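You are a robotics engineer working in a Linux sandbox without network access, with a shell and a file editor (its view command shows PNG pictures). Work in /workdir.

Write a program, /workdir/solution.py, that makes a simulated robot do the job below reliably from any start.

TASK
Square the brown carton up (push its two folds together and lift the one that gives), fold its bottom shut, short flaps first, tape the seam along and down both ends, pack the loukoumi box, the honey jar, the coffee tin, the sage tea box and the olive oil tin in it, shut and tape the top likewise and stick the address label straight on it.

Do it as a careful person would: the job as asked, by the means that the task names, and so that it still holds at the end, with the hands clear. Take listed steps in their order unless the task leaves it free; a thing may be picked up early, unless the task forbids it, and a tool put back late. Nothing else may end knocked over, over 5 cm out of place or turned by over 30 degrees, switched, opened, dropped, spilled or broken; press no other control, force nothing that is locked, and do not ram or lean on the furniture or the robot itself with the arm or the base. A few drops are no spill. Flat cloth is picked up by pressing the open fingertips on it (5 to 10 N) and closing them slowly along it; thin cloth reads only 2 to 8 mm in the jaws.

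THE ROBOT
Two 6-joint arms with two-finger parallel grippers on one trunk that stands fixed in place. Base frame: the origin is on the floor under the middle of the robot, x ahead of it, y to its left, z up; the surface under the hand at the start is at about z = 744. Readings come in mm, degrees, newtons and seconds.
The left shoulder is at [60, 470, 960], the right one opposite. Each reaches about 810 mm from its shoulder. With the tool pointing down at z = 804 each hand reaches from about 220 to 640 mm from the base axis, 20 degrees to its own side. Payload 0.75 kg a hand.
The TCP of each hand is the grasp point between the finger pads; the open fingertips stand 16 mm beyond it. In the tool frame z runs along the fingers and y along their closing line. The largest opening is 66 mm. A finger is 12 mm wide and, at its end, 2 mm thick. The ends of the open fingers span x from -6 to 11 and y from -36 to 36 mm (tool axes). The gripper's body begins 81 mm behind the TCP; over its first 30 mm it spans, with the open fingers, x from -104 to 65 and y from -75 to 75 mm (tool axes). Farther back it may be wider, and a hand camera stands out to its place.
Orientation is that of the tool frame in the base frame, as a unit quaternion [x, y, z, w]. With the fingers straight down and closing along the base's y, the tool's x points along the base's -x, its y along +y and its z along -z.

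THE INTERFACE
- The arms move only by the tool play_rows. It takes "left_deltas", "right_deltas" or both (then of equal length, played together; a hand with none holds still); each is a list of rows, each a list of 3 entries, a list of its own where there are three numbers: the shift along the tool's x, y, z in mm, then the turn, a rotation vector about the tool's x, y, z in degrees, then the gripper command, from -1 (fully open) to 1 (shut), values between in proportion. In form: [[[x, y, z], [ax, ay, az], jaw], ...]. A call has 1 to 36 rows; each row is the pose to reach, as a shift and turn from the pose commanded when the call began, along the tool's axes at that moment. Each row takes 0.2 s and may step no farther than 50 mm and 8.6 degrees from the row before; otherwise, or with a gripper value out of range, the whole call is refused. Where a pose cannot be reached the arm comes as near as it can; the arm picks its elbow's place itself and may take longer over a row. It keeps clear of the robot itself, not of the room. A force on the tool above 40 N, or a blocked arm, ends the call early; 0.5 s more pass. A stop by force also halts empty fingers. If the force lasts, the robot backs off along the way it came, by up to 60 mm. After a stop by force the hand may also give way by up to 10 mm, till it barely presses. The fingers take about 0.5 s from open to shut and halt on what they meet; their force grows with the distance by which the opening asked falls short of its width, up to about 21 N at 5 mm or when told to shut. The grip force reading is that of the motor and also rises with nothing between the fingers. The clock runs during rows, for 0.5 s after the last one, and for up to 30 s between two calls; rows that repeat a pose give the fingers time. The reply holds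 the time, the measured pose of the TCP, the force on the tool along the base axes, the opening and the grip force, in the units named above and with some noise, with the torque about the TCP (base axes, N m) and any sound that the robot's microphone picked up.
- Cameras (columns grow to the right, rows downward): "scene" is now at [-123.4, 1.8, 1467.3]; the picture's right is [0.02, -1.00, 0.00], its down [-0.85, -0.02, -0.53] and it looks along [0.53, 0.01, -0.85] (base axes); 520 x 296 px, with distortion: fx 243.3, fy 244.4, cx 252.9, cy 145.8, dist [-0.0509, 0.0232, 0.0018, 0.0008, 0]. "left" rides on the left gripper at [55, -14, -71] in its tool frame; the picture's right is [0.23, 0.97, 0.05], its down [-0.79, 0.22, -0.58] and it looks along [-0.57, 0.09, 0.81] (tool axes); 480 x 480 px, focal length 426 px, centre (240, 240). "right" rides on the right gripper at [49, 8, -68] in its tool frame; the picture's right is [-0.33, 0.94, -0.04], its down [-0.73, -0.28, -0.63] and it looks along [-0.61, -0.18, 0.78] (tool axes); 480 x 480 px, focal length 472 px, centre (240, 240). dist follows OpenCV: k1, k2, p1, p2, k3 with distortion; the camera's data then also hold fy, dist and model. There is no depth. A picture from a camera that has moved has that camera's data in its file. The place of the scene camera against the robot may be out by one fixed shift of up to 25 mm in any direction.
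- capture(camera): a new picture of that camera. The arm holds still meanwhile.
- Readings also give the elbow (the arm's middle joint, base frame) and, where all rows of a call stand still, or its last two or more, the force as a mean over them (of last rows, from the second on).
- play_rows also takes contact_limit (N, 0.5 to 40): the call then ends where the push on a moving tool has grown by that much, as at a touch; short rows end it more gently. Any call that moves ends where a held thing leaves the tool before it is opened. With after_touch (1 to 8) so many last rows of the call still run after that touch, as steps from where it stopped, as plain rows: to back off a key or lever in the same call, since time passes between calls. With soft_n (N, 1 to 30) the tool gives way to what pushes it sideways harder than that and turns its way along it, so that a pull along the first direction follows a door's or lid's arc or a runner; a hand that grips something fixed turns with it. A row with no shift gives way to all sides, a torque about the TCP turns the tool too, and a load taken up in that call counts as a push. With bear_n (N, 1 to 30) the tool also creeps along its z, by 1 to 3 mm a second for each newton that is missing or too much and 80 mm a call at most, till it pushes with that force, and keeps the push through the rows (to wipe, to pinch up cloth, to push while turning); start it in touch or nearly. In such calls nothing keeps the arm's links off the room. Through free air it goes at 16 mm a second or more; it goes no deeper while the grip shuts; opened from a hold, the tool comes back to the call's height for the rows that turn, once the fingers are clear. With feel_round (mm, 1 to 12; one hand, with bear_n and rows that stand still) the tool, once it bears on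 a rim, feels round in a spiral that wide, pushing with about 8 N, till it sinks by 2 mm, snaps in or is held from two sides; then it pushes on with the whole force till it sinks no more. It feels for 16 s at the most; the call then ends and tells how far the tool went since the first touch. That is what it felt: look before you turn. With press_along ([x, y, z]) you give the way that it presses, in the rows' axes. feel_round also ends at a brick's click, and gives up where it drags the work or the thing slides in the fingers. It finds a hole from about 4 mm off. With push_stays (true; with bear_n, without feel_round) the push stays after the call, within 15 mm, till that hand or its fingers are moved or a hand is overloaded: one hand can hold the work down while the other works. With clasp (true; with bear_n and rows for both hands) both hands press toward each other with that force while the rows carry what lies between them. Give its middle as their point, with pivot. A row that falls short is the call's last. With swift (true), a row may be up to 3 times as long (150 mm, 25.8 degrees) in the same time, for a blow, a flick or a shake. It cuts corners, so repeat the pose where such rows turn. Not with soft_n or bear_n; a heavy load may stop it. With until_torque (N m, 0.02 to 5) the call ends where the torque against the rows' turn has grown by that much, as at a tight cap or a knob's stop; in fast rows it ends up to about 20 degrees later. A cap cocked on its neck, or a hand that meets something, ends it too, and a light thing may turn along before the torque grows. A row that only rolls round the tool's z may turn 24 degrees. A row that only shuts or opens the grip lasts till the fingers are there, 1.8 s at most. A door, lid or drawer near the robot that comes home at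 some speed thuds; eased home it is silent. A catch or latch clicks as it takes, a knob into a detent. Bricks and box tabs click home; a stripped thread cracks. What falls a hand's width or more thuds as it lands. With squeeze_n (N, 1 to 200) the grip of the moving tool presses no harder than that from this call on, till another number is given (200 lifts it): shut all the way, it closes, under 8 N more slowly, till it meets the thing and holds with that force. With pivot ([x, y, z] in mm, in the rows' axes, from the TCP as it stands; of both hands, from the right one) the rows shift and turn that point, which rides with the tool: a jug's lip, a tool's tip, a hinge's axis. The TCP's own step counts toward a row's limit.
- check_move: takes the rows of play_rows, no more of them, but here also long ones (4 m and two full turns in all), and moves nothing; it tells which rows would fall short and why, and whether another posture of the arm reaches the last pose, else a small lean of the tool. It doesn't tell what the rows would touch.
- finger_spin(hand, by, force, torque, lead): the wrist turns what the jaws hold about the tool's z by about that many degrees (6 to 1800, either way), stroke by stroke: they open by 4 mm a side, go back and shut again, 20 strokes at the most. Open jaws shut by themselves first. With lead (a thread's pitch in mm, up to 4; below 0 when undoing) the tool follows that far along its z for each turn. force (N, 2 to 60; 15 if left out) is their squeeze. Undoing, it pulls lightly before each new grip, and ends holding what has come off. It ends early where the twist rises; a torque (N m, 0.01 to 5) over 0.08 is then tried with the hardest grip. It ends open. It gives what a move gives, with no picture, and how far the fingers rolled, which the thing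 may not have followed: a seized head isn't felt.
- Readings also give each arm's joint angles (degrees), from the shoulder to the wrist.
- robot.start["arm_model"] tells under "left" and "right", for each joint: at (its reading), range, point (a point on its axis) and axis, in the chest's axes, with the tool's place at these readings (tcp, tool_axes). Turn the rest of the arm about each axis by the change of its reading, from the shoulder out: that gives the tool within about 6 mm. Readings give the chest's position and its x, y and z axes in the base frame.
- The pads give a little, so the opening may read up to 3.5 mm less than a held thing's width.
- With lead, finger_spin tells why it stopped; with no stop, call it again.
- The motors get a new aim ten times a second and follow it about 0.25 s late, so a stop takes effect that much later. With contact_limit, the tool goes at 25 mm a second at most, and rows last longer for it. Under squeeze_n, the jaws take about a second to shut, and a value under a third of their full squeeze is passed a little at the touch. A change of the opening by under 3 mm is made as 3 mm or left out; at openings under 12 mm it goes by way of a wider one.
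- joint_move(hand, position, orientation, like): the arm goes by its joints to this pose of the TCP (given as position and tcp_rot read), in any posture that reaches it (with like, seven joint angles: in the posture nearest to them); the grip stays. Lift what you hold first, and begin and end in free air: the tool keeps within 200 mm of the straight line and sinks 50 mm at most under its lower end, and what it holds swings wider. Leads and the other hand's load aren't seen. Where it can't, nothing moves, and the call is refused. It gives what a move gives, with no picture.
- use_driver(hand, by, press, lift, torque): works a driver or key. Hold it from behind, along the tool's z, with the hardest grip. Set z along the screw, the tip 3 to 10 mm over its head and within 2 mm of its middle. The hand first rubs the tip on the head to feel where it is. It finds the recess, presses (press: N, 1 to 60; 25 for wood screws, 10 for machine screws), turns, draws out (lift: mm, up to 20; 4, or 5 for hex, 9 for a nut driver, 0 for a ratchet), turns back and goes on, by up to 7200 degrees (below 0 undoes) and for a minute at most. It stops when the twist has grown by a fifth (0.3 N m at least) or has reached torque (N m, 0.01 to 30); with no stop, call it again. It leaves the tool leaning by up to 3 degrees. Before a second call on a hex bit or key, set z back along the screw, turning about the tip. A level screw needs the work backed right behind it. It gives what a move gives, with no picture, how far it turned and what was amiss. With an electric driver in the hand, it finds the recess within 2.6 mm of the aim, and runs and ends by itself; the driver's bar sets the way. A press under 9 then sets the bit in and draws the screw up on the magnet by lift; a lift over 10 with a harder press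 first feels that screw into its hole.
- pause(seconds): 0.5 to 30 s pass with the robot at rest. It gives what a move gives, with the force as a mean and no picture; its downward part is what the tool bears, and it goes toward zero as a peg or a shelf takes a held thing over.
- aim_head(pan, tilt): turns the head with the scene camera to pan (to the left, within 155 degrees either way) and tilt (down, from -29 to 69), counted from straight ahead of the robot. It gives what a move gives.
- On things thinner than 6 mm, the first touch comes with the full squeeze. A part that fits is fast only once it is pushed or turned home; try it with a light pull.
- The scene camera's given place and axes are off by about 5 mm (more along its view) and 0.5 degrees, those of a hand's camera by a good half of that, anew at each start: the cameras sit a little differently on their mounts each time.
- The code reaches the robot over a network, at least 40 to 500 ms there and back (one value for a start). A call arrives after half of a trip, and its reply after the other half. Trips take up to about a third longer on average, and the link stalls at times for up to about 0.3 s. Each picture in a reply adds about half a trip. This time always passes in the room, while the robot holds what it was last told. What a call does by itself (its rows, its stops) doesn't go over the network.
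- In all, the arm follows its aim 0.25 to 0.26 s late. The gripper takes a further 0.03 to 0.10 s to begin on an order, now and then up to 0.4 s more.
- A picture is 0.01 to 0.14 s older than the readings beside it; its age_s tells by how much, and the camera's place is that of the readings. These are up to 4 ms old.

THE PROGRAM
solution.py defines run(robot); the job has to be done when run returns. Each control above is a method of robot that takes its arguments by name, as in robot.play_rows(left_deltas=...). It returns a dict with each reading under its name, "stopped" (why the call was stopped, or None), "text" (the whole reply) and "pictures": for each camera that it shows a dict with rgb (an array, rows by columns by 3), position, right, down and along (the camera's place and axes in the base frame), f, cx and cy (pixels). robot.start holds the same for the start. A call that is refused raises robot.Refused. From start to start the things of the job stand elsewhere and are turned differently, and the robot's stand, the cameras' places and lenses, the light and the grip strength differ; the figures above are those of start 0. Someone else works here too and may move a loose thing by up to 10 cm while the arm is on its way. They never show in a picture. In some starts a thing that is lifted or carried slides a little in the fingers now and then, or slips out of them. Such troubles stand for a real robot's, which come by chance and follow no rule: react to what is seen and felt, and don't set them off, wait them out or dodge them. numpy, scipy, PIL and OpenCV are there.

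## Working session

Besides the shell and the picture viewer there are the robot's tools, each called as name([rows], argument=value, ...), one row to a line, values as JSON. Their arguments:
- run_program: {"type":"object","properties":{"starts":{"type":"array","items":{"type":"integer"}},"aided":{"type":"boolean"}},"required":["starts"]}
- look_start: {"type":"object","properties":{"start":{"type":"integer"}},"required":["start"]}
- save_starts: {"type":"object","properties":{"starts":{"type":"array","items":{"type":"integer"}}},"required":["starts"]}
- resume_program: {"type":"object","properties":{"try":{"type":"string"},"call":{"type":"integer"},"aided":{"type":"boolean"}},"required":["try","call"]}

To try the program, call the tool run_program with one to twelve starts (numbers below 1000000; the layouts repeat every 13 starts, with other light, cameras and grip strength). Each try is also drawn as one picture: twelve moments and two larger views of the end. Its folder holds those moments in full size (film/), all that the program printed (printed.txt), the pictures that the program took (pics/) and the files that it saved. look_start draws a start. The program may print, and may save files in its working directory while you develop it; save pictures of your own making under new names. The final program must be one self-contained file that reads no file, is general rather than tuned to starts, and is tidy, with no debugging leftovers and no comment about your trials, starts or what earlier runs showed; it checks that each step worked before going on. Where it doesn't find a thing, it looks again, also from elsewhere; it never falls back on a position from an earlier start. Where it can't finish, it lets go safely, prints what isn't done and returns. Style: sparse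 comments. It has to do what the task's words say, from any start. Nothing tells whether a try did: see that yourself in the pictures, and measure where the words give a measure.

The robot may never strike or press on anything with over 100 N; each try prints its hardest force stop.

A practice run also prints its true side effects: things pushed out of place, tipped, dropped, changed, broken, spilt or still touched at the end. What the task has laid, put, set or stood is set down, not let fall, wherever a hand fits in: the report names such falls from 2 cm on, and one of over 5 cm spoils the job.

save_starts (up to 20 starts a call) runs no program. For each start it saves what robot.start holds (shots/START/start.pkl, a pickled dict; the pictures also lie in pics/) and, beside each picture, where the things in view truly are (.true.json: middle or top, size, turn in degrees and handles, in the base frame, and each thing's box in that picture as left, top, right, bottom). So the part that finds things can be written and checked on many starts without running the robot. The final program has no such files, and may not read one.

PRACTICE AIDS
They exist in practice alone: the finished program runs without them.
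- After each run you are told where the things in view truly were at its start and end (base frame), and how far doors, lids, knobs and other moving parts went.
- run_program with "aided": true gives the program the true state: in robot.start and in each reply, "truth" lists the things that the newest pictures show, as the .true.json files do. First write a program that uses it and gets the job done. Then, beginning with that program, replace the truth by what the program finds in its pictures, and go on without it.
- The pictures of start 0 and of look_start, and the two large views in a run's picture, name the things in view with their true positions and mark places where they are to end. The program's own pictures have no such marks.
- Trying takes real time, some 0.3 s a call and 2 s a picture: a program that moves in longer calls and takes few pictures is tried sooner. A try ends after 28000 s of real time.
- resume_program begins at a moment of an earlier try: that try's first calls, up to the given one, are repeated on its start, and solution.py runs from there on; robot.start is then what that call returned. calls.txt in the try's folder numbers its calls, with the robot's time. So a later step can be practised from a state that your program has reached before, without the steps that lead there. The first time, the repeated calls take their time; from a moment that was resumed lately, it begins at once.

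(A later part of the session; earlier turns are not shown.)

```bash
cd /workdir && cat src/sight.py
```

```text
# ---------------------------------------------------------------- looking

# Postures from which the hands see the table with their joints spread widely.
SURVEY = {"left": [(-11, -29, 129, 15, 68, -82), (2, 7, 119, 52, 76, -38), (-6, 1, 123, -103, -26, -7),
                   (37, 40, 75, -88, -20, -14), (57, -41, 154, -65, 44, -9), (44, 5, 96, -39, 48, -19),
                   (53, 0, 93, -41, 81, -78), (49, 7, 119, 8, -20, -158), (69, 53, 45, -49, 97, -160),
                   (74, 40, 69, -91, 80, -22), (64, 32, 73, -10, 58, 75), (15, 1, 93, 44, 82, 77)],
          "right": [(-41, 10, 128, 45, 94, -19), (3, -6, 115, -26, 56, -117), (30, 34, 55, 7, 65, -114),
                    (69, 51, 48, -64, 101, -157), (52, -8, 97, -40, 86, -74), (48, 7, 134, -62, 80, 30),
                    (37, 6, 89, 9, 50, 66), (29, -4, 142, -82, -48, 158), (-15, 1, 130, 78, 48, 135),
                    (8, -10, 102, 46, 82, 78), (-31, -1, 118, 61, 67, 33), (-18, 12, 103, 74, 87, 3)]}


def clear_of_arms(view, arms):
    """The pixels that the robot and what it holds do not cover."""
    mask = np.zeros(view.free.shape, np.uint8)
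    for arm in arms:
        centres, radii, _ = arm_balls(arm, arm.true_q, arm.width)
        depth = (centres - view.p) @ view.R[:, 2]
        sizes = (radii + (5 if view.hand == arm.name else 13)) * view.focal[0] / np.maximum(depth, 1)
        for u, size in zip(view.project(centres)[depth > radii + 8], sizes[depth > radii + 8]):
            cv2.circle(mask, tuple(u.round().astype(int).tolist()), int(size) + 1, 1, -1)
    if not view.hand:
        cv2.fillPoly(mask, [view.project([(x, y * side, 830) for x, side in ((155, 1), (-20, -1))
                                          for y in range(-700, 701, 100)]).round().astype(np.int32)], 1)
    return mask == 0


def lid_ahead(thing, views):
    """Of a toppled jar or tin, the lid is the less red end."""
    if not thing.toppled or thing.name not in CYLINDERS:
        return thing
    ends = thing.p + (grid((0.43, -0.35), (-0.15, 0, 0.15), [0.48]) * thing.size) @ turn_z(thing.yaw).T
    red = sum(pick(v.free, v.project(ends)).min() * pick(v.tones[..., 0], v.project(ends)) for v in views)
    return thing.at(thing.p, thing.yaw + 180 * (red[:3].sum() > red[3:].sum()))


class Sight(Planner):
    def __init__(self, robot):
        super().__init__(robot)
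        self.cameras = self.carton = self.gun = self.gun_home = self.label = None
        self.tints, self.things, self.moved, self.clutter = {}, {}, set(), np.zeros((0, 2))
        self.sights, self.guesses = [], []

    def look(self, arm=None):
        view = super().look(arm)
        if self.cameras:
            self.cameras.place([view])
            balance(view, *self.tints[view.hand])
        view.free = clear_of_arms(view, self.arms)
        return view

    def tour(self):
        self.table = 744.0
        self.room = {"low": [Box((500, 0, 770), np.eye(3), (900, 2400, 160))],
                     "far": [Box((850, 0, 880), np.eye(3), (420, 2400, 270))]}
        for arm in self.arms:
            self.park(arm, jaw=OPEN)
        self.call("aim_head", pan=-9, tilt=50)
        views = []
        for arm in self.arms:
            for q in SURVEY[arm.name]:
                self.travel(arm, vec(*q))
                views.append(self.look(arm))
            self.park(arm)
        return views + [self.look()]

    def survey(self):
        views = self.tour()
        found = adjust(views[:-1], feature_tracks(views[:-1]))
        expect(found, "the hand cameras show too little to calibrate the arms")
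        self.cameras = Cameras(*found)
        self.cameras.place(views)
        self.take_stock(views)
        for arm in self.arms:
            arm.trim = self.cameras.x[self.cameras.columns(arm.name)]
            self.jump(arm, arm.aim.p, arm.aim.R, arm.solve(arm.aim.p, arm.aim.R, arm.aim_q))

    def take_stock(self, views):
        """Finds the table's colour and all things, and trues the cameras on them."""
        middle = grid(range(330, 720, 8), range(-620, 380, 8), [self.table])
        self.tints = {hand: table_tint([v for v in views if v.hand == hand], middle) for hand in (*SIDE, None)}
        for v in views:
            balance(v, *self.tints[v.hand])
        flat = find(carton_model(Carton((400, -150, self.table + BOARD), turn_z(-90), 2.7), 0.1, height=10), views[::2],
                    range(-160, 200, 20), range(-140, 160, 20), range(-40, 41, 8), reaches=(35, 25, 18, 12, 8, 5))
        fit([flat], views, (30, 20, 12, 8), self.cameras)
        expect(flat.match > 0.3, "the carton is not to be seen")
        self.table = flat.carton(flat.x).p[2] - BOARD
        models, missing = [], THINGS
        for _ in range(2):
            rest = without(views, flat.shape(flat.x))
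            found = {name: self.search(name, rest) for name in missing}
            models += [m for m in found.values() if m.match > 0.35]
            missing = [name for name, m in found.items() if m not in models]
            if found:
                fit([flat, *models], views, (8, 5, 4, 3), self.cameras)
        self.carton = flat.carton(flat.x)
        self.table = self.carton.p[2] - BOARD
        leaflet = find(leaflet_model(self.table), rest, range(560, 1060, 20), range(-500, 200, 20), range(-24, 25, 12),
                       reaches=(80, 60, 45, 30, 18, 12, 8))
        R = turn_z(leaflet.x[2]) @ turn_y(29)
        self.room = {"leaflet": [Box(vec(*leaflet.x[:2], self.table) + R @ vec(60, 0, 151), R, (140, 450, 320))]}
        for m in models:
            self.note(m.thing(m.x))
        self.map_table(views)
        return flat, leaflet, models  # DEV

    def search(self, name, views, fallen=False):
        """Looks for a thing wherever such a thing may be; with fallen, also for it lying on another side."""
        def model(size, toppled=0):
            thing = Thing(name, (0, 0, self.table + (75.5 if name == LABEL else size[2] / 2)), 0, size, toppled)
            return thing_model(thing, 0.001 if name in self.things else 0.06)

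        if name == LABEL:
            return find(model((76, 114, 0.2)), views, range(350, 800, 10), range(-120, 400, 10), range(-135, -44, 15))
        if name == GUN:
            area = views, range(230, 780, 16), range(-780, -330, 16), range(-84, 265 if fallen else 109, 12)
            found = [find(model((307, 58, 98) if roll % 180 else (307, 125, 58), roll), *area, range(-60, 61, 20))
                     for roll in GUN_RESTS if fallen or not roll]
            return max(found, key=lambda m: m.match * m.hits)
        a, b, h = size = self.things[name].upright().size if name in self.things else GOODS[name][0]
        area = views, range(200, 800, 8), range(-260, 520, 8)
        found = [find(model(size), *area, spins=range(0, 180, 180 if a == b else 30))]
        if fallen and found[0].match < 0.75:
            found += [find(model(side, h > a), *area, spins=range(0, 180, 30))
                      for side in ({(h, a, b), (h, b, a)} if h > a else [(a, h, b)])]
        return max(found, key=lambda m: m.match + 0.08 * (m is found[0]))

    def note(self, thing):
        R = turn_z(thing.yaw)
        self.things[thing.name], self.room[thing.name] = thing, [thing.box()]
        if thing.name == GUN and not thing.toppled:
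            self.room[GUN] = [Box(thing.p + R @ vec(*at, 0), R, size) for at, size in GUN_BLOCKS]
        if thing.name == LABEL:
            self.room["feeder"] = [Box(thing.p + R @ vec(0, 25.5, -38.5), R, (120, 118, 74))]
        return thing

    def map_table(self, views):
        """Notes the places at which there is no table, or something unknown on it."""
        xs, ys = range(100, 1000, 10), range(-1000, 800, 10)
        places = grid(xs, ys, [self.table])
        seen = np.array([pick(v.free, v.project(places)) * (1 if v.hand else 2) for v in views])
        blue = np.array([pick(painted(v, ("table",)), v.project(places)) for v in views])
        bare = ((seen * blue).sum(0) > 0.4 * seen.sum(0) + 0.1).reshape(len(xs), -1).astype(np.uint8)
        _, parts, stats, _ = cv2.connectedComponentsWithStats(cv2.morphologyEx(bare, cv2.MORPH_OPEN, np.ones((4, 4))))
        large = 1 + np.flatnonzero(stats[1:, 4] > 0.25 * stats[1:, 4].max())
        top = cv2.fillConvexPoly(0 * bare, cv2.convexHull(cv2.findNonZero(np.isin(parts, large).astype(np.uint8))), 1)
        known = (distance(places, self.obstacles() + self.carton.boxes()) < 60).reshape(bare.shape)
        strange = cv2.morphologyEx(((bare == 0) & ~known).astype(np.uint8), cv2.MORPH_OPEN, np.ones((3, 3)))
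        self.clutter = places[((top == 0) | (strange > 0)).ravel(), :2]

    def table_at(self, p):
        return np.linalg.norm(self.clutter - p[:2], axis=1).min() - 5

    def room_at(self, p):
        return min(self.table_at(p), distance(p, self.obstacles()))

    def glance(self, target, radius):
        """Pictures from the head and from each hand that faces the target."""
        views = [self.look()]
        for arm in self.arms:
            to = (target - arm.p) @ arm.R - arm.mount[0]
            if unit(to) @ arm.mount[1][:, 2] > cosd(24 + np.degrees(np.arctan2(radius, norm(to)))):
                views.append(self.look(arm))
        return views

    def others(self, name=None):
        """The shapes of what stands on the table, but for one thing."""
        models = [thing_model(thing) for key, thing in self.things.items() if key != name and key in self.room]
        return [part for m in models for part in m.shape(m.x)]

    def see_carton(self, opening=1.5):
        c = self.carton
        flaps = [0.1 if angle > 89.5 or c.opening < 10 else 0.6 + abs(angle) / 12 for angle in c.head]
        model, views = carton_model(c, opening, flaps), without(self.glance(c.middle, 110), self.others())
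        best = copy(model)
        fit([best], views, (26, 20, 14, 10, 7, 5, 3))
        if best.match < 0.6:
            span = range(-140, 141, 14)
            best = max(best, find(model, views, span, span, range(-30, 31, 10)), key=lambda m: m.match)
        expect(best.match > 0.45, "the carton is not as expected")
        self.carton, self.sights, self.guesses = best.carton(best.x), views, []
        return self.carton

    def carton_states(self):
        """The states that the carton may be in once it is let go."""
        states = [c for c in (self.carton, *self.guesses) if c]
        for c in states[:1]:
            if not c.lying:
                states += [c.folded(*flaps) for flaps in ((0, 50, 0), (0, 86, 52), (52, 86, 52))]
            elif c.stand > 100:
                states += [c.but(opening=2.7), c.but(opening=33), c.but({(LEFT, HEAD): 36}, 81)]
        return states

    def find_carton(self):
        """After a mishap: which of the states that the carton may be in it is in, and where."""
        found = []
        at = vec(*self.carton.middle[:2], self.table + 60)
        boxes = [Box((450, -170, self.table), np.eye(3), (440, 500, 540))]
        hands = [self.look(self.face(arm, at + vec(-70, 250 * arm.side, 330), at, boxes)) for arm in self.arms]
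        for arm in self.arms:
            self.park(arm, boxes)
        views, span = without([self.look(), *hands], self.others()), range(-140, 141, 14)
        for c in self.carton_states():
            flaps = [0.1 if c.opening < 10 or min(c.head) > 89.5 else 8] * 4
            model = find(carton_model(c, 0.1 + 4 * (c.opening > 10), flaps), views, span, span, range(-40, 41, 10))
            found.append((model.match, model.carton(model.x)))
        match, carton = max(found, key=lambda f: f[0])
        expect(match > 0.45, "the carton is not as expected")
        self.carton, self.guesses = carton, []

    def check_carton(self):
        """Makes sure that nobody has moved the carton, and keeps track of the other things."""
        c, view = self.carton, self.look()
        model = carton_model(c, 0.5, [0.1 + abs(angle) / 20 for angle in c.head])
        fit([model], without([view], self.others()), (20, 14, 10, 7, 5))
        self.debug("still", 100 * model.match, model.tries, model.x[:3])  # DEV
        expect(model.match > 0.3 and norm(model.x[:3] * [1, 1, 2]) < 10 or model.tries < 40, "the carton has moved")
        views = without([view], carton_parts(c))
        for name in self.things.keys() & self.room.keys():
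            old = thing_model(self.things[name])
            fit([old], views, (6, 5))
            if old.match < 0.3 and old.tries > 14:
                new = self.search(name, without(views, self.others(name)))
                if new.match > 0.5 and new.hits > old.hits + 16 and 12 < norm(new.x[:2] - old.mean[:2]) < 130:
                    self.debug("lost", name, 100 * new.match, new.x[:3], self.things[name].p)  # DEV
                    self.moved.add(self.note(new.thing(new.x)).name)

    def contrast(self, patch, around, weights):
        """How much a patch of the carton (in its axes) stood out in the latest pictures."""
        c, found = self.carton, [0]
        for v in self.sights:
            pixels = [v.project(c.middle + points @ c.R.T) for points in (patch, around)]
            normal = c.R @ (np.sign(patch[0]) * (np.ptp(patch, axis=0) == 0))
            seen = [pick(v.tones @ weights, u)[pick(v.free, u) > 0.99] for u in pixels]
            facing = unit(v.p - c.middle - c.R @ patch[0]) @ normal > 0.25
            if facing and all(len(s) > 0.4 * len(u) for s, u in zip(seen, pixels)):
                found.append(np.median(seen[0]) - np.median(seen[1]))
        return max(found)

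    def see_thing(self, name):
        """Where the thing is now; if it has been moved, the hands have a closer look."""
        if name in self.things.keys() - self.moved and self.in_place(name, [self.look()]):
            return self.note(self.things[name])
        self.moved.discard(name)
        return self.seek(name)

    def in_place(self, name, views, slack=8, least=14):
        """False only where the pictures show that it is not."""
        model = thing_model(self.things[name])
        model.spread[:3] = 8
        fit([model], without(views, carton_parts(self.carton)), (12, 8, 5))
        return model.match > 0.35 and norm((model.x - model.mean)[:2]) < slack or model.tries < least

    def check_thing(self, name):
        if not self.in_place(name, self.glance(self.things[name].p, 30), 10, 24):
            self.moved.add(self.note(self.things[name]).name)
            raise Trouble(f"the {name} has moved")

    def seek(self, name):
        boxes, views = self.carton.boxes() + [Box((500, 0, self.table), np.eye(3), (900, 2000, 160))], []
        self.room.pop(name, None)
        for arm in self.arms:
            self.park(arm, self.carton.boxes(), OPEN)
        views.append(self.look())
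        for sight in ([], [(400, 250), (600, 200)], [(400, -100), (600, -100), (450, -550)]):
            for x, y in sight:
                at = vec(x, y, self.table)
                views.append(self.look(self.face(self.left if y > 0 else self.right, at + vec(-90, 0, 380), at, boxes)))
            model = self.search(name, without(views, carton_parts(self.carton) + self.others(name)), True)
            if model.match > 0.25:
                at = model.thing(model.x).p
                arm = self.left if at[1] > 0 else self.right
                for side in (-40, 40):
                    eye = at + 130 * turn_z(heading(shoulder(arm.name) - at) + side)[:, 0] + 240 * Z
                    views.append(self.look(self.face(arm, eye, at, boxes)))
                self.park(arm, boxes)
                model = self.search(name, without(views, carton_parts(self.carton)), True)
                if model.match > 0.4:
                    return self.note(lid_ahead(model.thing(model.x), views))
        raise Trouble(f"the {name} is not to be seen")

    def confirm(self, arm, thing, slack=12):
        """By how much the thing lies off its noted place, as the hand above it sees it."""
        model = thing_model(thing)
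        model.spread[:3] = 6
        model.spread[5] += 1.7 * (thing.name in GOODS)
        views = [self.look(arm), self.look()] if thing.name == GUN else [self.look(arm)]
        views = without(views, carton_parts(self.carton))
        fit([model], views, (14, 10, 6, 4, 3))
        seen = self.things[thing.name] = thing.at((*model.x[:2], thing.p[2]), model.thing(model.x).yaw)
        gone = model.match < 0.15 and model.tries > 15 and filled(views[0], model) < 0.6 / (1 + self.whim)
        if gone or max(norm(seen.p - thing.p), abs(seen.yaw - thing.yaw)) > slack:
            self.moved.add(self.note(seen).name)
            raise Trouble(f"the {thing.name} has moved")
        return seen.p - thing.p

    def see_gun(self):
        """How the gun hangs in the jaws, but for its droop, which goes when the roller bears."""
        arm = self.right

        def shape(x):
            p, R = hanging(*x)
            p, R = arm.p + arm.R @ p, arm.R @ R
            return gun_parts(p, R) + [p + GUN_PLATE @ R.T]

        model, arm.held = Model(shape, USUAL_HANG, [3, 5, 5, 1], "orange", "red"), []
        model.covered, views = True, [self.look(), self.look(arm)]
        views[1].free = clear_of_arms(views[1], [arm])
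        fit([model], views, (26, 20, 14, 10, 7, 5, 3, 2))
        self.hang_gun(*hanging(*model.x[:3]))
        expect(model.match > 0.15 and 15 < arm.width < 30, "the tape gun is not in the hand as expected")

    def hang_gun(self, p, R):
        self.gun, self.right.held = (p, R), [(*(p + R @ ball[:3]), ball[3]) for ball in GUN_BALLS]
```

```bash
cd /workdir && cat src/square.py src/pack.py
```

```text
# ---------------------------------------------------------------- squaring up

# Opening, lift of the right fold and push between the folds.
UNFOLDING = [(2, 0, 0), *[(2, lift, 8) for lift in (0, 0.7, 1.4, 2.1, 2.8, 16)], (12, 0, 15), (17, 0, 15), (26, 0, 8),
             (38, 0, 4), (52, 0, 3), (66, 0, 3), (80, 0, 3), (90, 0, 2)]
GIVEN = 11


class Squaring(Sight):
    vigour = 2

    def plan_drag(self, goal):
        c = self.carton
        steps = [(0, 100, 0, 0), (0, 10, 0, 0), (0, 0, 7, 0), (0, 0, 7, 5),
                 (1, 0, 7, 5), (1, 0, 7, 0), (1, 10, 0, 0), (1, 100, 0, 0)]

        def path(arm, n, *lean):
            a, b = (vec(*(k.middle + k.R @ vec(-20 - 135 * arm.side, n, 0))[:2], self.table + 11.5) for k in (c, goal))
            R = [turn_z(t * wrap(goal.yaw - c.yaw)) @ leaning(*lean) for t in (0, 1)]
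            return [tip_at(a + 1.1 * t * (b - a) + up * Z, R[t], push=pull * (b - a) / (norm(b - a) + 5) - press * Z)
                    for t, up, press, pull in steps]

        kinds = grid((0, -35, -90), (0, 20, 40, 55), range(0, 360, 30), (0, 180))
        return {arm: self.choose(arm, [path(arm, *kind) for kind in kinds], touched(c.boxes(), 40), 66,
                                 kinds @ [-0.03, 0.05, 0, 0], least=-2, mate=False) for arm in self.arms}

    def drag(self, goal):
        """Slides the flat carton under the fingertips of both hands."""
        paths = self.start_both(self.plan_drag(goal), self.carton.boxes(), OPEN)
        self.check_carton()
        self.debug("goal", goal.middle, goal.yaw)
        self.move_both(paths, step=6, turn=2)
        self.carton = goal
        self.see_carton(0.1)

    def plan_unfolding(self):
        """The fingers rest on the table so that their corners meet the folds at the height of the creases."""
        c, plans, vigour = self.carton, [], self.vigour
        a, b, _ = c.R.T

        def stage(slide, opening):
            k = c.but(opening=opening)
            return k.moved(k.middle + np.interp(opening, (50, 88), (0, slide)) * a)

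        def stop(n, slide, lean, rise, opening, lift, push, out=0, up=0):
            tilt, rise = np.interp(opening, (50, 88), (25 + lean / 12, 46)), np.interp(opening, (50, 80), (0, rise))
            at = stage(slide, opening).p - (123 + 0.7 * out - rise * cosd(opening) / sind(opening)) * a + n * b
            up += 9 * sind(tilt) - 1 + rise
            return tip_at(vec(*at[:2], self.table + up), rot(a, lean) @ leaning(tilt, c.yaw), jaw_for(2),
                          (push + vigour * (push > 10)) * a - 5 * (push > 5) * Z)

        def ram(n, slide, tilt, roll, skew, opening, lift, push, out=0, up=0, press=0):
            p, along, *_ = stage(slide, opening).wall(RIGHT)
            R, gape = leaning(tilt, c.yaw + 180 + skew, roll), 8.1 / sind(tilt) - 4 + 5 * (opening > 45)
            at = p + 80 * along + n * b + (out + 8 * abs(sind(skew))) * a + (lift + up - 2) * Z
            return tip_at(at - (gape / 2 + 2) * np.sign(R[2, 1]) * R[:, 1], R, jaw_for(gape),
                          -(push + vigour * (push > 10)) * a - press * Z)

        steps = [(2, 0, 0, 9, 95), (2, 0, 0, 9, 22), (2, 0, 0, 9), *UNFOLDING]
        if c.opening > 10:
            steps = [(max(opening, c.opening), 0, min(push, 5), *rest) for opening, _, push, *rest in steps]
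        stops, rams = grid((0, 12, 24), (25, 60)), grid((35, 29), (90, -90), (0, -18, 18, -35, 35))
        for n, slide in product((-30, 0, 30), (50, 0)):
            boxes = [touched(stage(slide, s[0]).boxes(), 50) for s in steps]
            with suppress(Trouble):
                left = self.choose(self.left, [[stop(n, slide, *kind, *s) for s in steps] for kind in stops], boxes, 2,
                                   stops @ [0.05, 0.02], room=8, mate=False)
                merit = self.rating[0] + 0.3 * min(left[1][:3 + GIVEN, 2].min() - 60, 0)
                options = [[ram(n, slide, *kind, *s) for s in steps + [(93, 0, 2, 0, 0, 15)]] for kind in rams]
                right = self.choose(self.right, options, boxes + boxes[-1:], 14,
                                    np.abs(rams - [35, 0, 0]) @ [0.3, 0, 0.1], room=8, mate=False)
                plans.append((merit + self.rating[0], {self.left: left, self.right: right}))
        expect(plans, "there is no room to push the carton's folds together")
        return max(plans, key=lambda plan: plan[0])[1]

    def feel_table(self, ways):
        """How far above each hand's way its fingertips meet the table."""
        heights, found = {arm: [99, 99] for arm in ways}, {}
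        for up in range(6, -13, -2):
            paths = {arm: [back(way, 0, up)] for arm, way in ways.items() if arm not in found}
            if not paths:
                break
            self.move_both(paths, step=4)
            for arm in paths:
                heights[arm].append(arm.tip[2] - ways[arm].p[2] - TIP * ways[arm].R[2, 2])
                if heights[arm][-1] > max(up + 4, heights[arm][-3] - 1.2):
                    found[arm] = heights[arm][-1]
        self.debug("table", *[10 * vec(*heights[arm][2:], found.get(arm, 99)) for arm in ways])
        return {arm: found.get(arm, 0.0) for arm in ways}

    def unfold(self):
        c, plans = self.carton, self.plan_unfolding()
        paths = self.start_both(plans, c.boxes(), jaw_for(16))
        self.check_carton()
        self.move_both({arm: ways[:1] for arm, ways in paths.items()}, step=12, free=True)
        raised = self.feel_table({arm: ways[1] for arm, ways in paths.items()})
        paths = {arm: [Way(w.p + (raised[arm] - 1 - 0.5 * arm.side) * Z, w.R, w.jaw, w.push) for w in ways]
                 for arm, ways in paths.items()}
        self.move_both({arm: ways[:3] for arm, ways in paths.items()}, step=4)
        self.move_both({arm: ways[3:2 + GIVEN] for arm, ways in paths.items()}, step=4)
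        try:
            self.carton = c.but(opening=max(c.opening, UNFOLDING[GIVEN - 1][0]))
            expect(self.see_carton(4).opening > 25, "the carton's folds do not give")
        except Trouble:
            self.carton, self.vigour = c, self.vigour + 4
            self.move_both({arm: [Way(w.p, w.R, push=0.4 * w.push) for w in ways[GIVEN:6:-1]]
                            + [back(ways[7], by, up, jaw_for(40)) for by, up in ((0, 8), (25, 8), (30, 70))]
                            for arm, ways in paths.items()}, step=6)
            raise
        self.move_both({arm: ways[2 + GIVEN:] for arm, ways in paths.items()}, step=6)
        fold = self.left.tip + 3 * c.R[:, 0]
        self.carton = Carton(c.p + ((fold - c.p) @ c.R[:, 0] + 120) * c.R[:, 0], c.R, 93)
        self.spy()
        left, a = self.left.aim, c.R[:, 0]
        away = [Way(left.p - out * a + up * Z, left.R) for out, up in ((10, 0), (32, 2), (45, 70))]
        self.move(self.left, *away, step=6)
        self.spy()
        self.see_carton(4)

    def lock(self):
        """Bends in the left short flap, which keeps the walls from springing back."""
        c, arm = self.carton, self.left
        steps = [(-35, 62), (0, 58), (35, 62), (58, 68), (78, 72), (45, 62), (10, 62), (-35, 62)]

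        def on(angle, radius, height, tilt, skew, roll):
            crease, _, way, out = c.flap(LEFT, HEAD, angle)
            return tip_at(crease + radius * way + 3 * out + height * Z, leaning(tilt, c.yaw + skew, roll),
                          push=-max(0, angle - 30) / 25 * out)

        options = [[on(*step, *kind) for step in steps]
                   for kind in product((10, 40), (82, 68, 54, 42), (0, 15, 30, 45), range(0, 360, 45))]
        boxes = [c.but({(LEFT, HEAD): max(angle, 38 * (k > 4))}).boxes(LEFT, (LEFT, HEAD), depth=65)
                 for k, (angle, _) in enumerate(steps)]
        self.move(arm, *self.approach(arm, options, boxes, SHUT, room=8, least=0), step=8)
        self.spy()
        self.move(self.right, *[back(self.right.aim, by, up) for by, up in ((0, 6), (40, -15), (110, -15))], step=6)
        self.carton = c.but({(LEFT, HEAD): 36}, 81)
        expect(self.see_carton(5).opening > 68, "the carton does not stay square")


# ---------------------------------------------------------------- packing

# Each thing's place in the carton (along, across), and the heading, tilt and sideways lean with which the hand fits in.
LAYOUT = {"loukoumi box": (75, 17, 78, 26, 18),
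          "honey jar": (-72, -39, 230, 33, 0),
          "coffee tin": (8, -40, 232, 32, 0),
          "sage tea box": (12, 36, 90, 27, 0),
          "olive oil tin": (-57, 37, 123, 27, 0)}


def grip(thing, tilt, toward, lean=0):
    """The way down to a grip near the thing's top; with a lean, the thing is turned into its place on one edge."""
    flat = turn_z(toward)
    M = rot(flat[:, 0], -lean)
    middle = thing.p + (np.abs(M @ flat)[2] - Z) @ thing.size / 2 * Z
    way = Way(middle + (thing.size[2] / 2 - 5 - 0.0022 * tilt ** 2) * M[:, 2], M @ leaning(tilt, toward))
    beside = Way(way.p + flat @ vec(-0.7 * lean, lean, 0), turn_z(-1.1 * lean) @ way.R)
    return [back(beside, 0, 75), back(beside, 0, 35 - 1.6 * lean), way]


def carrying(thing, there, tilt, start, turn, height, lean=0):
    """The path that takes a thing there, with its foot at this height between."""
    take, put = grip(thing, tilt, start), grip(there, tilt, start + turn, lean)
    a, b = take[-1].p, put[0].p
    level = a[2] + height - thing.p[2] + thing.size[2] / 2
    over = [Way(vec(*(a + t * (b - a))[:2], level), grip(there, tilt, start + t * turn, t * t * lean)[0].R)
            for t in np.linspace(0, 1, 7)]
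    return take + over + put


def righting(thing, there, start, turn, tilt, roll):
    """The path that takes a toppled thing whose top is toward the heading start, and stands it there."""
    def way(t, up):
        M = turn_z(start + t * turn) @ turn_y(-90 * t)
        return Way(thing.p + t * (there.p - thing.p) + up * Z + M @ vec(12, 0, max(0, 25 - thing.size[2] / 2)),
                   M @ leaning(tilt, 180, roll))

    over = [way(t, 105) for t in np.linspace(0, 1, 7)]
    return [way(0, up) for up in (90, 58, 0)] + over + [way(1, up) for up in (75, 35, 1)]


class Packing(Handling):
    def carry(self, arm, thing, plan, width, gape, release):
        (ways, q), boxes = plan, self.carton.boxes() + [thing.box()]
        self.park(self.other(arm), boxes)
        self.travel(arm, q[0], boxes, jaw_for(gape))
        self.check_carton()
        self.move(arm, ways[1], step=10, free=True)
        off = self.confirm(arm, thing)
        self.moved.add(thing.name)
        ways = [Way(w.p + off, w.R) for w in ways[:3]] + ways[3:]
        self.move(arm, back(ways[2], 0, 25), ways[2], step=9)
        self.grasp(arm, thing.name, width, 8, 10 if "box" in thing.name else 15)
        try:
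            self.move(arm, *ways[3:-3], step=20, free=True)
            self.move(arm, ways[-3], step=12, free=True)
            self.move(arm, *ways[-2:], step=9)
            expect(arm.width > width - 9, f"the {thing.name} has slipped out")
            expect(arm.p[2] < arm.aim.p[2] + 14, f"the {thing.name} does not go down")
        except Trouble:
            if arm.width > width - 9:
                k = min(range(3, len(ways) - 3), key=lambda k: norm(ways[k].p - arm.p))
                self.move(arm, *ways[k - (k == 3):1:-1], step=12)
            raise
        self.jaws(arm, jaw_for(release), squeeze_n=200)
        self.move(arm, back(ways[-1], 0, 35), ways[-3], ways[-4], step=14)

    def berth(self, thing):
        """The thing at its place in the carton, and the hand's tilt, heading and lean there."""
        c, (s, n, toward, tilt, lean) = self.carton, LAYOUT[thing.name]
        changes = grid((-4, 0, 4), (-8, -4, 0, 4, 8), (-8, -4, 0, 4, 8))
        floor = vec(*c.middle[:2], self.table + 6 + thing.size[2] / 2)
        kinds = [(thing.at(floor + c.R @ vec(s, 0, n + a), 0), tilt + d, c.yaw + toward + b, lean)
                 for a, b, d in changes]
        options = [[back(grip(*kind)[0], 0, up) for up in range(85, -76, -32)] for kind in kinds]
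        ways, _ = self.choose(self.right, options, c.boxes(), min(66, thing.size[1] + 20),
                              np.abs(changes) @ [0.4, 0.1, 0.1] * (1 + lean / 3), room=8, least=-8, mate=False)
        return kinds[options.index(ways)]

    def plan_packing(self, thing, there, tilt, toward, lean):
        options = [carrying(thing, there, tilt, start, (toward - start) % 360 - around, self.table + 205, lean)
                   for start in thing.yaw + np.arange(0, 360, 20 if thing.round else 180) for around in (0, 360)]
        return self.choose(self.right, options, [self.carton.boxes()] * 9 + [[]] * 4, 66, mate=False, room=8, least=3)

    def handovers(self, thing, berth):
        """Free places within both hands' reach from which the right hand can pack this thing."""
        spots, places = [], []
        for x, y in product(range(240, 560, 25), range(-150, 180, 25)):
            p = vec(x, y, thing.p[2] - 1)
            room = min(self.room_at(p), distance(p, self.carton.boxes()) - 45) - thing.size[0] / 2
            if room > 8:
                spots.append((max(norm(p - shoulder(hand)) for hand in SIDE) - 2 * min(room, 45), *p))
        for (cost, *p), yaw in product(sorted(spots)[:40], range(0, 180, 180 if thing.round else 20)):
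            with suppress(Trouble):
                self.plan_packing(thing.at(p, yaw), *berth)
                places.append((thing.at(p, yaw), 0.03 * cost - self.rating[0]))
            if len(places) > (8 if thing.round else 30):
                break
        return places

    def draw_out(self, thing):
        """Takes a hemmed-in thing by one end and draws it along the table into the open."""
        arm, boxes, box = self.left, self.carton.boxes(), thing.box()
        rim, u = np.vstack([box.rim(), box.rim() + 50 * Z]), box.R[:, 0]

        def room(shift):
            gaps = [distance(rim + t * shift, self.obstacles() + boxes).min() for t in np.linspace(0, 1, 6)]
            return min(gaps[-1], self.table_at(box.p + shift) - 30) * (min(gaps) >= min(gaps[0] - 1, 8))

        shift = max((far * turn_z(a)[:, 0] for a in range(0, 360, 15) for far in (20, 35, 50)), key=room)
        kinds, options = grid((0, 15, 30, 45), (0, 180), (-.7, -.4, .4, .7), (0, -12, 12), (0, -.55, .55)), []
        for tilt, turn, end, lean, aside in kinds:
            way = grip(thing, tilt, thing.yaw + turn)[2]
            off = box.R @ vec(end * box.half[0], aside * (33 - box.half[1]), 0)
            options.append([Way(way.p + off + t * shift + up * Z, rot(u, lean) @ way.R)
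                            for t, up in ((0, 75), (0, 50), (0, 25), (0, 0), (1, 2), (1, 75))])
        ways, q = self.choose(arm, options, boxes, 66, np.abs(kinds) @ [0.02, 0, 3, 0.2, 3],
                              room=8, least=-1.5, mate=False)
        self.park(self.right, boxes)
        self.travel(arm, q[0], boxes + [box], OPEN)
        self.check_thing(thing.name)
        self.move(arm, ways[2], step=10, free=True)
        self.move(arm, ways[3], step=8)
        self.grasp(arm, thing.name, thing.size[1], 8, 6)
        self.move(arm, ways[4], step=6)
        self.jaws(arm, OPEN, squeeze_n=200)
        self.move(arm, ways[5])
        self.things[thing.name] = thing.at(thing.p + shift, thing.yaw)
        self.confirm(arm, self.things[thing.name], 99)
        self.park(arm, boxes + [self.things[thing.name].box()])

    def bring_near(self, thing, berth):
        boxes, places, plans = self.carton.boxes(), self.handovers(thing, berth), []
        expect(places, f"there is no place from which to pack the {thing.name}")
        sides = [0] if thing.round or thing.size[0] > 60 else [0, 90]
        for arm, tilt, side, play in product(self.arms, (12, 28, 42, 56, 70), sides, (26, 11)):
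            width = thing.size[0 if side else 1]
            gape = min(width + play, 66)
            skews = [0] if thing.round or gape < width + 20 else [0, -20, 20]
            starts = list(product(thing.yaw + side + np.arange(0, 360, 15 if thing.round else 180), skews))
            ends = [(there, there.yaw + side + k, cost) for there, cost in places
                    for k in range(0, 360, 30 if thing.round else 180)]
            with suppress(Trouble):
                takes = [grip(thing, tilt, start + skew) for start, skew in starts]
                costs = np.array([0.4 * abs(skew) for _, skew in starts])
                start = sum(starts[takes.index(self.choose(arm, takes, boxes, gape, costs, 10, 1, False)[0])])
                merit = self.rating[0] - 0.1 * tilt + 0.3 * (gape - width)
                if all(merit > plan[0] for plan in plans):
                    paths = [carrying(thing, there, tilt, start, wrap(end - start), self.table + 100)
                             for there, end, _ in ends]
                    plan = self.choose(arm, paths, boxes, gape, np.array([e[2] for e in ends]), 10, 1, False)
                    plans.append((merit + self.rating[0], arm, plan, ends[paths.index(plan[0])][0], width, gape))
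        if not plans:
            expect(not thing.round, f"there is no way to fetch the {thing.name}")
            return self.draw_out(thing)
        _, arm, plan, there, width, gape = max(plans, key=lambda p: p[0])
        self.carry(arm, thing, plan, width, gape, gape)
        self.moved.discard(self.note(there.at(there.p + Z, there.yaw)).name)
        self.park(self.left, boxes)

    def stand_again(self, thing, berth):
        boxes, side, plans = self.carton.boxes(), 90 * (thing.size[1] > thing.size[2]), []
        ends = [(there, there.yaw + side + k, cost) for there, cost in self.handovers(thing.upright(), berth)
                for k in range(0, 360, 30 if there.round else 180)]
        for arm, flip, tilt, roll in product(self.arms, (0, 180), (24, 34, 44, 54), (0, 180)):
            start = thing.yaw + flip
            paths = [righting(thing, there, start, wrap(end - start), tilt, roll) for there, end, _ in ends]
            with suppress(Trouble):
                plan = self.choose(arm, paths, boxes, 66, np.array([e[2] for e in ends]), 10, -3, False)
                merit = self.rating[0] - flip * (thing.name in CYLINDERS)
                plans.append((merit, arm, plan, ends[paths.index(plan[0])][0]))
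        if not plans:
            return self.draw_out(thing)
        _, arm, plan, there = max(plans, key=lambda p: p[0])
        self.carry(arm, thing, plan, thing.size[1], 66, 66)
        self.note(there.at(there.p + Z, there.yaw))

    def pack(self, name):
        """What the right hand can reach only at a stretch is brought nearer first."""
        for handled in range(5):
            thing = self.see_thing(name)
            del self.room[name]
            berth, plan = self.berth(thing.upright()), None
            if thing.toppled:
                self.stand_again(thing, berth)
                continue
            with suppress(Trouble):
                plan = self.plan_packing(thing, *berth)
            strained = self.rating[0] < -7 or any("force" in mishap for mishap in self.mishaps)
            if plan and (handled or self.lenience or not strained):
                return self.carry(self.right, thing, plan, thing.size[1], 66, thing.size[1] + 12)
            self.bring_near(thing, berth)
        raise Trouble(f"there is no way to pack the {name}")
```

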